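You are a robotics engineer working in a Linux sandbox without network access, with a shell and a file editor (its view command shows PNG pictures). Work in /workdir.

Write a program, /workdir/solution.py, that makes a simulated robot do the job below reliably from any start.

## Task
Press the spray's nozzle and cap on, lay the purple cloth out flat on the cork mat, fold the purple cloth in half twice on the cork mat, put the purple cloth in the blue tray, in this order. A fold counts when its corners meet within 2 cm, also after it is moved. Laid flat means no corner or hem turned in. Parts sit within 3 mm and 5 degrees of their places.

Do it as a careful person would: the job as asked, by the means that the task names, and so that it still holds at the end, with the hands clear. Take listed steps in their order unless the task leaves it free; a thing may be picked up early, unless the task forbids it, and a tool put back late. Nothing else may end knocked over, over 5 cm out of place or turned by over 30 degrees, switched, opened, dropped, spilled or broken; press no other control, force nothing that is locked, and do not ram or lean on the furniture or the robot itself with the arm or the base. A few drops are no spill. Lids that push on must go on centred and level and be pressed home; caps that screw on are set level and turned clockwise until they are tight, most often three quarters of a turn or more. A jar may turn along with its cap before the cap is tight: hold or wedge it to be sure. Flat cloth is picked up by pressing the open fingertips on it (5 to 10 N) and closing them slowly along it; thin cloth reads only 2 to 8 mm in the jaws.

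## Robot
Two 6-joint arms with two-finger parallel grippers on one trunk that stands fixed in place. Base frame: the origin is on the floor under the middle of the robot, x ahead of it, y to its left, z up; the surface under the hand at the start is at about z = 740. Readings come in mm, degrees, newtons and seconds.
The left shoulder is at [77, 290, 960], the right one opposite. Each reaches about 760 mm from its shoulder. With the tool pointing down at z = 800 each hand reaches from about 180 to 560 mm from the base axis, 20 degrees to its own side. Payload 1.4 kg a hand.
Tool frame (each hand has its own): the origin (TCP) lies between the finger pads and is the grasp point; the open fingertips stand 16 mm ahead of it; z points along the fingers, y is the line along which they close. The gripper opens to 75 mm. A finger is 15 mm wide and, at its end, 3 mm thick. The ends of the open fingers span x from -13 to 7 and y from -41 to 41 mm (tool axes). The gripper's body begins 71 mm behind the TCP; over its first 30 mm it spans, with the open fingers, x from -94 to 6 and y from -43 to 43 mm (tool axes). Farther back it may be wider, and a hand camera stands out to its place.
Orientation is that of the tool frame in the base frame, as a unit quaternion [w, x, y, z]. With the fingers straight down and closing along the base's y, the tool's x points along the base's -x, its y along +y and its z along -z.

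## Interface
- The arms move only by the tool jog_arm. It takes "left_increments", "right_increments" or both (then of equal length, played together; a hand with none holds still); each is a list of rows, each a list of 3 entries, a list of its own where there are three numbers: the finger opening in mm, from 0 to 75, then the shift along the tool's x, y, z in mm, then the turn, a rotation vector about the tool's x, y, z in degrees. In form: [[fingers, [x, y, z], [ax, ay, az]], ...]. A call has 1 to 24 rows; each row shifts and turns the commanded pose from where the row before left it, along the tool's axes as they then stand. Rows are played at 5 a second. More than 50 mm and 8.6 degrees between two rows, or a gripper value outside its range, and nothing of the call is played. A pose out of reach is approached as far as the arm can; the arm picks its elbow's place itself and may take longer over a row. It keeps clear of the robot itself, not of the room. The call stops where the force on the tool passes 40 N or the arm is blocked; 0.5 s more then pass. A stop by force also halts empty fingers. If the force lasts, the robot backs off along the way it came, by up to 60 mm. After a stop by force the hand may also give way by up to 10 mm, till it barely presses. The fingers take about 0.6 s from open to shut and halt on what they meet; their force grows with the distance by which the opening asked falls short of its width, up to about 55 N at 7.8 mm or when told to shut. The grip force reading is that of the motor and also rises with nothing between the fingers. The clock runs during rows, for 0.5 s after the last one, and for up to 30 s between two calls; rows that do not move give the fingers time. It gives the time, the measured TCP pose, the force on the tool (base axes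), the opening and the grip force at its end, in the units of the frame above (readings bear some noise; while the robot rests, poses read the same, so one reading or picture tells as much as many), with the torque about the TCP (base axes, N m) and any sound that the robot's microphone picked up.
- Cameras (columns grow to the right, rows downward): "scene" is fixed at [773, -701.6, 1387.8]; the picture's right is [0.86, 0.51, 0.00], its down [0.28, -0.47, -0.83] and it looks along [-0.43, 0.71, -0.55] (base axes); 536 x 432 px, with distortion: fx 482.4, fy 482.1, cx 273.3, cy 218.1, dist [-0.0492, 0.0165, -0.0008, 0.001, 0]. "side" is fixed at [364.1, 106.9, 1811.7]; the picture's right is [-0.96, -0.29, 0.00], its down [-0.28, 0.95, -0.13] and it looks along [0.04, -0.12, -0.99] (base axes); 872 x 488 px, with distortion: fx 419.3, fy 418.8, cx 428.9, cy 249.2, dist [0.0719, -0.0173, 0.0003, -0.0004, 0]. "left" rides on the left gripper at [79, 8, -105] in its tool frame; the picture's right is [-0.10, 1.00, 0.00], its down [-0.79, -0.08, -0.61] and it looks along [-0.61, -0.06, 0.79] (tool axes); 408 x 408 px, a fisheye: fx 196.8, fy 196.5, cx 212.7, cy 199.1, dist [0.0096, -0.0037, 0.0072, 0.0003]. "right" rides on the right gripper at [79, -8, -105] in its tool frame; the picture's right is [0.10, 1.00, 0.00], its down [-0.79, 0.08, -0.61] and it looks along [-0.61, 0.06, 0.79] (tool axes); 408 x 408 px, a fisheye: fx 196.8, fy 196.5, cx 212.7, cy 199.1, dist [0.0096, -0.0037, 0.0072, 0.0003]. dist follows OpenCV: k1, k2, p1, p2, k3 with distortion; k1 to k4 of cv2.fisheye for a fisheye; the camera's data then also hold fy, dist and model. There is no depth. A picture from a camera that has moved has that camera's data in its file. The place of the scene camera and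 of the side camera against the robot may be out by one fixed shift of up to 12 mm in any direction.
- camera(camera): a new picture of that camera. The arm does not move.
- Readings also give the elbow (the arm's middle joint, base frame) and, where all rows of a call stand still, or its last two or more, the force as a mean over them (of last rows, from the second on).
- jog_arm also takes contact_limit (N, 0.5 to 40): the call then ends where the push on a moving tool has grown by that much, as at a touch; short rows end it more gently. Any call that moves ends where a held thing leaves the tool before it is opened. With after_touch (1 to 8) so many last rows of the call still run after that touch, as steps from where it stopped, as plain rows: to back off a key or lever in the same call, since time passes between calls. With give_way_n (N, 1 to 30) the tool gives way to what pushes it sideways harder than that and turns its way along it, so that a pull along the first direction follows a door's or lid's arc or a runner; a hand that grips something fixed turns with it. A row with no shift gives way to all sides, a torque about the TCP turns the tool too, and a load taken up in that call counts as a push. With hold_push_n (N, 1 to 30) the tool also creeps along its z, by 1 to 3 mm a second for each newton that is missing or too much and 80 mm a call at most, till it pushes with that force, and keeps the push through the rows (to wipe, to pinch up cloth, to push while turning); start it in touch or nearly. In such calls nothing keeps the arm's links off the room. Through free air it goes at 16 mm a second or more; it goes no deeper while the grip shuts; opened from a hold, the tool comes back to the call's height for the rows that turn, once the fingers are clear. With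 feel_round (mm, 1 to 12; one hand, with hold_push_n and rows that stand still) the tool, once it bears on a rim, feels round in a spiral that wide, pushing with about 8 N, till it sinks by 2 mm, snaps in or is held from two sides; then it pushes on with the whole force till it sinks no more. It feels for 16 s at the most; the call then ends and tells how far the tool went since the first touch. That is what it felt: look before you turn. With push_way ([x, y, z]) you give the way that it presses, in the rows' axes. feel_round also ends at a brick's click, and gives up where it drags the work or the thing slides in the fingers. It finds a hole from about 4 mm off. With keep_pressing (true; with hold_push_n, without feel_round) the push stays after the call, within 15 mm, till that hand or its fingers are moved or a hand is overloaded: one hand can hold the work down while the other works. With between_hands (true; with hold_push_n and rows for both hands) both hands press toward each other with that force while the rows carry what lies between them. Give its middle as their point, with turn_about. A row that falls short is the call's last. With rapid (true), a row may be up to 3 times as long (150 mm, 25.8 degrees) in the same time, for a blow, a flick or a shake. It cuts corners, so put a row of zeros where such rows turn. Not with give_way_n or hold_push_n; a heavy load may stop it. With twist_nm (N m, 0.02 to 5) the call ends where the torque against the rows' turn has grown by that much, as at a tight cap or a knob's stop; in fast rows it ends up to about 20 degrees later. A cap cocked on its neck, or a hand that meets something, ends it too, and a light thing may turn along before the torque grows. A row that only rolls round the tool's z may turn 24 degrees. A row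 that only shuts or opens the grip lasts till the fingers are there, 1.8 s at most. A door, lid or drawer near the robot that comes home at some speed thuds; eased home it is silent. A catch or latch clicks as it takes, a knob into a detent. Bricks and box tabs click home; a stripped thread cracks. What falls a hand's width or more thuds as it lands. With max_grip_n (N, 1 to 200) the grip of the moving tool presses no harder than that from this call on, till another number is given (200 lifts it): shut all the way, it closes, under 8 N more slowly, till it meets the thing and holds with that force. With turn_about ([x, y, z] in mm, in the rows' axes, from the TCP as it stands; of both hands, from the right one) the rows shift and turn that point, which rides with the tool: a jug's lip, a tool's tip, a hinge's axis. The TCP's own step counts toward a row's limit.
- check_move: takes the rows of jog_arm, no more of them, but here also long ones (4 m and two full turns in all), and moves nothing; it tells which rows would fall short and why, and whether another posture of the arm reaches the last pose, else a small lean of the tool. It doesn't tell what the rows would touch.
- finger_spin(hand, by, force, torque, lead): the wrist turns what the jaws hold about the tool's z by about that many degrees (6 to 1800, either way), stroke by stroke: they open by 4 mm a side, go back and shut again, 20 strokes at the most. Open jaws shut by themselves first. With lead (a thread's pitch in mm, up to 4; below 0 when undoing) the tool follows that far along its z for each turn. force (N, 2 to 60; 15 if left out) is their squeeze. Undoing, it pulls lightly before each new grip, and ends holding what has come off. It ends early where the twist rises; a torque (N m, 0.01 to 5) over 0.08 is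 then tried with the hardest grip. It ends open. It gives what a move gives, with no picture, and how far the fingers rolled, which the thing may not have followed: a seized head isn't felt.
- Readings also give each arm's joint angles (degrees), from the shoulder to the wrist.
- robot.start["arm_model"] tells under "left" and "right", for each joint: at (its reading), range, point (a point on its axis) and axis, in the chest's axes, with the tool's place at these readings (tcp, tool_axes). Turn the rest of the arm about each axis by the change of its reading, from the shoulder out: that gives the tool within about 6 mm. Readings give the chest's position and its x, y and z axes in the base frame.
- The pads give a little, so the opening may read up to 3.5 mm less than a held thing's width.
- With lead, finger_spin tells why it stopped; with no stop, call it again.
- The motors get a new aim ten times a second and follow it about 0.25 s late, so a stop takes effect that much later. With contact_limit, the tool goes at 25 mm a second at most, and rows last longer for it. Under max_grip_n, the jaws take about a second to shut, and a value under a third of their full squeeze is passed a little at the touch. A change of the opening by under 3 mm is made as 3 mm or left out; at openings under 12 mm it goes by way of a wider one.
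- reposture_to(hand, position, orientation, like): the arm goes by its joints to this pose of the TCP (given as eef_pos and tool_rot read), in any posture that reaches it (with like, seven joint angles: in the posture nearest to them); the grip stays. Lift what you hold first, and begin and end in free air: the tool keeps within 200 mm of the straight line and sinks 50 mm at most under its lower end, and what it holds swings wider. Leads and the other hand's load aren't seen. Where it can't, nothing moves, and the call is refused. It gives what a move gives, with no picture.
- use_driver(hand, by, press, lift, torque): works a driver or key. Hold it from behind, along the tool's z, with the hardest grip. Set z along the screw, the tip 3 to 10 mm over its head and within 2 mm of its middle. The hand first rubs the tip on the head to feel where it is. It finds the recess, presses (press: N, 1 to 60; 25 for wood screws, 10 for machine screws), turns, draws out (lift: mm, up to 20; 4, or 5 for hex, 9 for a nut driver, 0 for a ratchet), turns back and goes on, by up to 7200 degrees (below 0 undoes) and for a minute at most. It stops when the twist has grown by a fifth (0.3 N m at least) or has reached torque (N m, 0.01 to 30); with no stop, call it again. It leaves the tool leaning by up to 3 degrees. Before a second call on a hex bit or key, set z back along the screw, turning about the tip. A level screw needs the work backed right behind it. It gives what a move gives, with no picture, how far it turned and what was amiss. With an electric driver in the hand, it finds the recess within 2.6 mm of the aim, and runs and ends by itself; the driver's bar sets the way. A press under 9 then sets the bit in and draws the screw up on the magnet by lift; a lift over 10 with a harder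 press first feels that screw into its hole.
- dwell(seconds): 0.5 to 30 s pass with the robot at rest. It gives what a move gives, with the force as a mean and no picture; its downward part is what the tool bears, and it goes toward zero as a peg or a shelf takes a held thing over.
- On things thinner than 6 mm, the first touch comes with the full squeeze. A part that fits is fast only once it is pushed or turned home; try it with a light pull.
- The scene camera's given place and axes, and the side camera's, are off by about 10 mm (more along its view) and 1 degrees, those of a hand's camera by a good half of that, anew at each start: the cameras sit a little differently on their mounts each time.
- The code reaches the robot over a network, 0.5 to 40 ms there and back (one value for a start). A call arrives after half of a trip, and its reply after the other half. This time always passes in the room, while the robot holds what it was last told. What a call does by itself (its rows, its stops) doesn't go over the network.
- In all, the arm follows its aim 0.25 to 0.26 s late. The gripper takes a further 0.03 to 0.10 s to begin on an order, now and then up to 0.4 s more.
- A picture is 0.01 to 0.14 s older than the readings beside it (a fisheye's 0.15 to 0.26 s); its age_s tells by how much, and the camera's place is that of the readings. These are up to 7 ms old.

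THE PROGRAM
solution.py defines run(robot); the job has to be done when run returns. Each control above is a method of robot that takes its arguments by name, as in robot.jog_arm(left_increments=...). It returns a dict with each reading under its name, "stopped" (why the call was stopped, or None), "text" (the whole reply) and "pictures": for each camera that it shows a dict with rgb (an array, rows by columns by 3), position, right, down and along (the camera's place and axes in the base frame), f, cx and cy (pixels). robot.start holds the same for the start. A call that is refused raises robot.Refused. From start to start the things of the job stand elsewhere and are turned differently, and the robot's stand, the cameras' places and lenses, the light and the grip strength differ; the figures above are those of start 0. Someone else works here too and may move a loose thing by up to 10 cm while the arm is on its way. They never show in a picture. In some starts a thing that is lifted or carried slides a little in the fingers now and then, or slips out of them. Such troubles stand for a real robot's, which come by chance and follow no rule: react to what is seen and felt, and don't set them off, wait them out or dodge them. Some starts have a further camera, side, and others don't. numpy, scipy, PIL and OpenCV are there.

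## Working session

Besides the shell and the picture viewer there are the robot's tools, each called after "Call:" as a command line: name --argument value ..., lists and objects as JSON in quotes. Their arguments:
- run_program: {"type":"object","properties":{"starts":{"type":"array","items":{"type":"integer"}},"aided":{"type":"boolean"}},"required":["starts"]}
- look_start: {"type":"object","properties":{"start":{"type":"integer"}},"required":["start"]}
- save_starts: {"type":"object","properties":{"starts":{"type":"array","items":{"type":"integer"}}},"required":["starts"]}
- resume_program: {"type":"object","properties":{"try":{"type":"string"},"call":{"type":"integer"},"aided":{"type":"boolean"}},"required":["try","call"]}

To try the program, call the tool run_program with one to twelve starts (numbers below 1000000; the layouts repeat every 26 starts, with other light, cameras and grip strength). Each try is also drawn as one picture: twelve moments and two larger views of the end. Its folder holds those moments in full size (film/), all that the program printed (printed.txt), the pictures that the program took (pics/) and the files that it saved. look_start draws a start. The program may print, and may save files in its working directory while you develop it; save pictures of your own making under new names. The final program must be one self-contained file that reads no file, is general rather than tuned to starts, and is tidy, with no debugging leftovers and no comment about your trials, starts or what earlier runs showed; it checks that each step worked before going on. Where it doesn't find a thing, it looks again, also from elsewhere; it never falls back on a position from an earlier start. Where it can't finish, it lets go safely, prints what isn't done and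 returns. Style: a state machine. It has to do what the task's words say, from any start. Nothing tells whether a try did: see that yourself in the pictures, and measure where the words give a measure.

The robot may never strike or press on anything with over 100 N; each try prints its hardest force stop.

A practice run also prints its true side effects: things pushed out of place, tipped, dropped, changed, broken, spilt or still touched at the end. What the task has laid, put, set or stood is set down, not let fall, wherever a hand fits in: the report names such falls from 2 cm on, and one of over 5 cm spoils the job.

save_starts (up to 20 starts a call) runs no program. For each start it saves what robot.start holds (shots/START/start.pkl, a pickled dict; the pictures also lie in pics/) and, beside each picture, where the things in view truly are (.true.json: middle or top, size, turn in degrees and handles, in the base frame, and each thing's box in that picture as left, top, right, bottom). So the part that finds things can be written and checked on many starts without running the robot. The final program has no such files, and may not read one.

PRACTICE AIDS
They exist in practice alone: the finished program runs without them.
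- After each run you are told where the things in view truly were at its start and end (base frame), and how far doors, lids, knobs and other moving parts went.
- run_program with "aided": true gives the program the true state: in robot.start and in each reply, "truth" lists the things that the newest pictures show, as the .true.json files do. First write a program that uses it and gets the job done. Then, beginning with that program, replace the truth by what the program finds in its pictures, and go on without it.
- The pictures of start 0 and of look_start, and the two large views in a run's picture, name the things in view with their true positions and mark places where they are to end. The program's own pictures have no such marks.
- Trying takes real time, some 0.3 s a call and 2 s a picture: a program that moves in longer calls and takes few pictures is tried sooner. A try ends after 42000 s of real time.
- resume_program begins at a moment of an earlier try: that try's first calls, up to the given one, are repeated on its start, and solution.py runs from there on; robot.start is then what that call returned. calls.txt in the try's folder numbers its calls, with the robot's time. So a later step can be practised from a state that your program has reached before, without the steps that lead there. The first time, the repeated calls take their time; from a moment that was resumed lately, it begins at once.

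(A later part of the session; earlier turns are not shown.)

```bash
cd /workdir && wc -l src/*.py && cat src/exp_corner.py
```

```text
   188 src/arm.py
    42 src/arm0.py
   223 src/calib.py
   322 src/cloth.py
   289 src/cloth_ctx15.py
   136 src/clothsee.py
    97 src/dev.py
    14 src/dev0.py
    87 src/exp_base.py
   136 src/exp_classic.py
    62 src/exp_corner.py
    27 src/exp_damage.py
    43 src/exp_diag.py
    11 src/exp_edge.py
    42 src/exp_fold.py
   104 src/exp_fold2.py
    54 src/exp_fold3.py
    42 src/exp_job.py
    57 src/exp_lift2.py
    25 src/exp_mirror.py
    47 src/exp_mount.py
   124 src/exp_old2.py
    27 src/exp_prim.py
    43 src/exp_rake.py
    26 src/exp_rel.py
    38 src/exp_scoop.py
     7 src/exp_spray.py
    16 src/exp_two.py
    21 src/exp_watch.py
   301 src/fold.py
   176 src/fold_crease.py
   228 src/fold_ctx10.py
   305 src/fold_ctx15.py
   176 src/fold_old.py
   208 src/fold_slay.py
   242 src/fold_twohand.py
   327 src/job.py
   301 src/job_crease.py
   302 src/job_ctx10.py
   320 src/job_ctx15.py
   302 src/job_old.py
   302 src/job_slay.py
   138 src/kin.py
    26 src/main.py
   182 src/parts.py
   163 src/plan.py
   142 src/slay.py
   247 src/spray.py
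    70 src/view.py
  6808 total
def pinch_corner(rig, seen, arm):
    """Take all layers of the twice folded cloth at its loose corner."""
    hold = Hold.on(Quad(seen), along(180.0), along(90.0), PAR['depth3'])
    if PAR['how3'] == 'far':
        hold.inset = PAR['inset3']
        spots, postures, cost = rake_postures({arm: hold})
        hold.sight(seen.views + [hover(rig, seen, spots, postures)[arm]], True, 28.0)
        rake(rig, {arm: hold}, postures, PAR['dip3'], PAR['push3'], 24.0, 3.0)
    else:
        inward = unit(hold.way + hold.side)
        tilts = np.arange(10.0, 55.0, 2.5)
        options = tool_axes(np.full_like(tilts, heading(-inward)), tilts)
        tips = {arm: hold.corner + inward * hold.depth}
        postures, cost = best_postures(tips, {arm: options}, {arm: np.abs(tilts - PAR['tilt3'])}, (0.0, 60.0))
        hold.sight(seen.views + [hover(rig, seen, tips, postures)[arm]], True, 28.0)
        tips = {arm: hold.corner + inward * hold.depth}
        lower(rig, tips, postures, 75.0, 22.0, 2)
        stroke(rig, {arm: inward * PAR['chase3']}, (75.0, SHUT), PAR['push3'])
    check_grip(rig, [arm], 50.0)
    stack('rake', arm)
    return hold

def tow(rig, arm, centre, hold):
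    start = at_height(tip_of(arm.aimed), MAT_Z)
    lead = start - centre
    last = rot(2, heading(rig.tray.axes[:, 1]) - heading(-hold.way)) @ lead
    end = at_height(rig.tray.centre, MAT_Z) + last
    end[0] -= np.clip(end[0] - 735.0, 0.0, 24.0)
    t = np.linspace(0.0, 1.0, 60)[:, None]
    rim = end - unit(last) * 200.0
    curve = (1 - t) ** 3 * start + 3 * t * (1 - t) ** 2 * (start + along(heading(lead) + 65.0) * 90.0) + 3 * t ** 2 * (1 - t) * (rim - unit(last) * 50.0) + t ** 3 * rim
    way = np.vstack([curve, rim + (end - rim) * t[1:]])
    steps = np.diff(way, axis=0)
    turns = [heading(lead)]
    for step in steps:
        turns.append(turns[-1] + np.degrees(np.cross(along(turns[-1]), step)[2] / (norm(lead) + 3650.0 / norm(lead))))
    left = np.r_[np.cumsum(norm(steps)[::-1])[::-1], 0.0]
    marks = np.r_[np.linspace(left[0], 200.0, 9)[1:], 150.0, 100.0, 58.0, 22.0, 0.0]
    picks = np.abs(left[:, None] - marks).argmin(0)
    heights = np.interp(marks, [0.0, 22.0, 58.0, 110.0, 260.0, 380.0], [PAR['low3'], 32.0, 52.0, PAR['high3'], PAR['high3'], 26.0])
    points = [at_height(way[k], MAT_Z + h) for k, h in zip(picks, heights)]
    first = heading(-arm.axes[:, 0])
    wishes = [tool_axes(min(first + turns[k] - turns[0], 25.0), np.clip((norm((point - arm.kin.base)[:2]) - 470.0) / 4.2, 20.0, 52.0)) for point, k in zip(points, picks)]
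    sign = -np.sign(arm.axes[:, 1] @ hold.way)
    for part in (slice(0, 2), slice(2, 5), slice(5, 8), slice(8, 10), slice(10, 13)):
        carry(rig, {arm: points[part]}, {arm: wishes[part]}, 14.0)
        stack('tow', arm)
    if PAR['how3'] == 'far':
        let_fall(rig, {arm: unit(at_height(arm.axes[:, 1], 0.0)) * sign}, *PAR['fall3'])
    else:
        release(rig, [arm], PAR['open3'])
    stack('free', arm)

def stow_cloth(self):
    rig = self.rig
    self.count("putting the cloth in the tray", 10)
    if rig.tray is None or PAR['refind']: rig.tray = find_tray(rig)
    draw('stow')
    tow(rig, self.left, Quad(self.seen).centre, pinch_corner(rig, self.seen, self.left))
    return self.check_tray
Job.stow_cloth = stow_cloth
PAR.update(how3='straddle',depth3=30.,inset3=30.,dip3=2.5,push3=12.,tilt3=25.,chase3=0.,low3=14.,high3=72.,open3=40.,refind=0,fall3=(36.,(0.,5.)))
```

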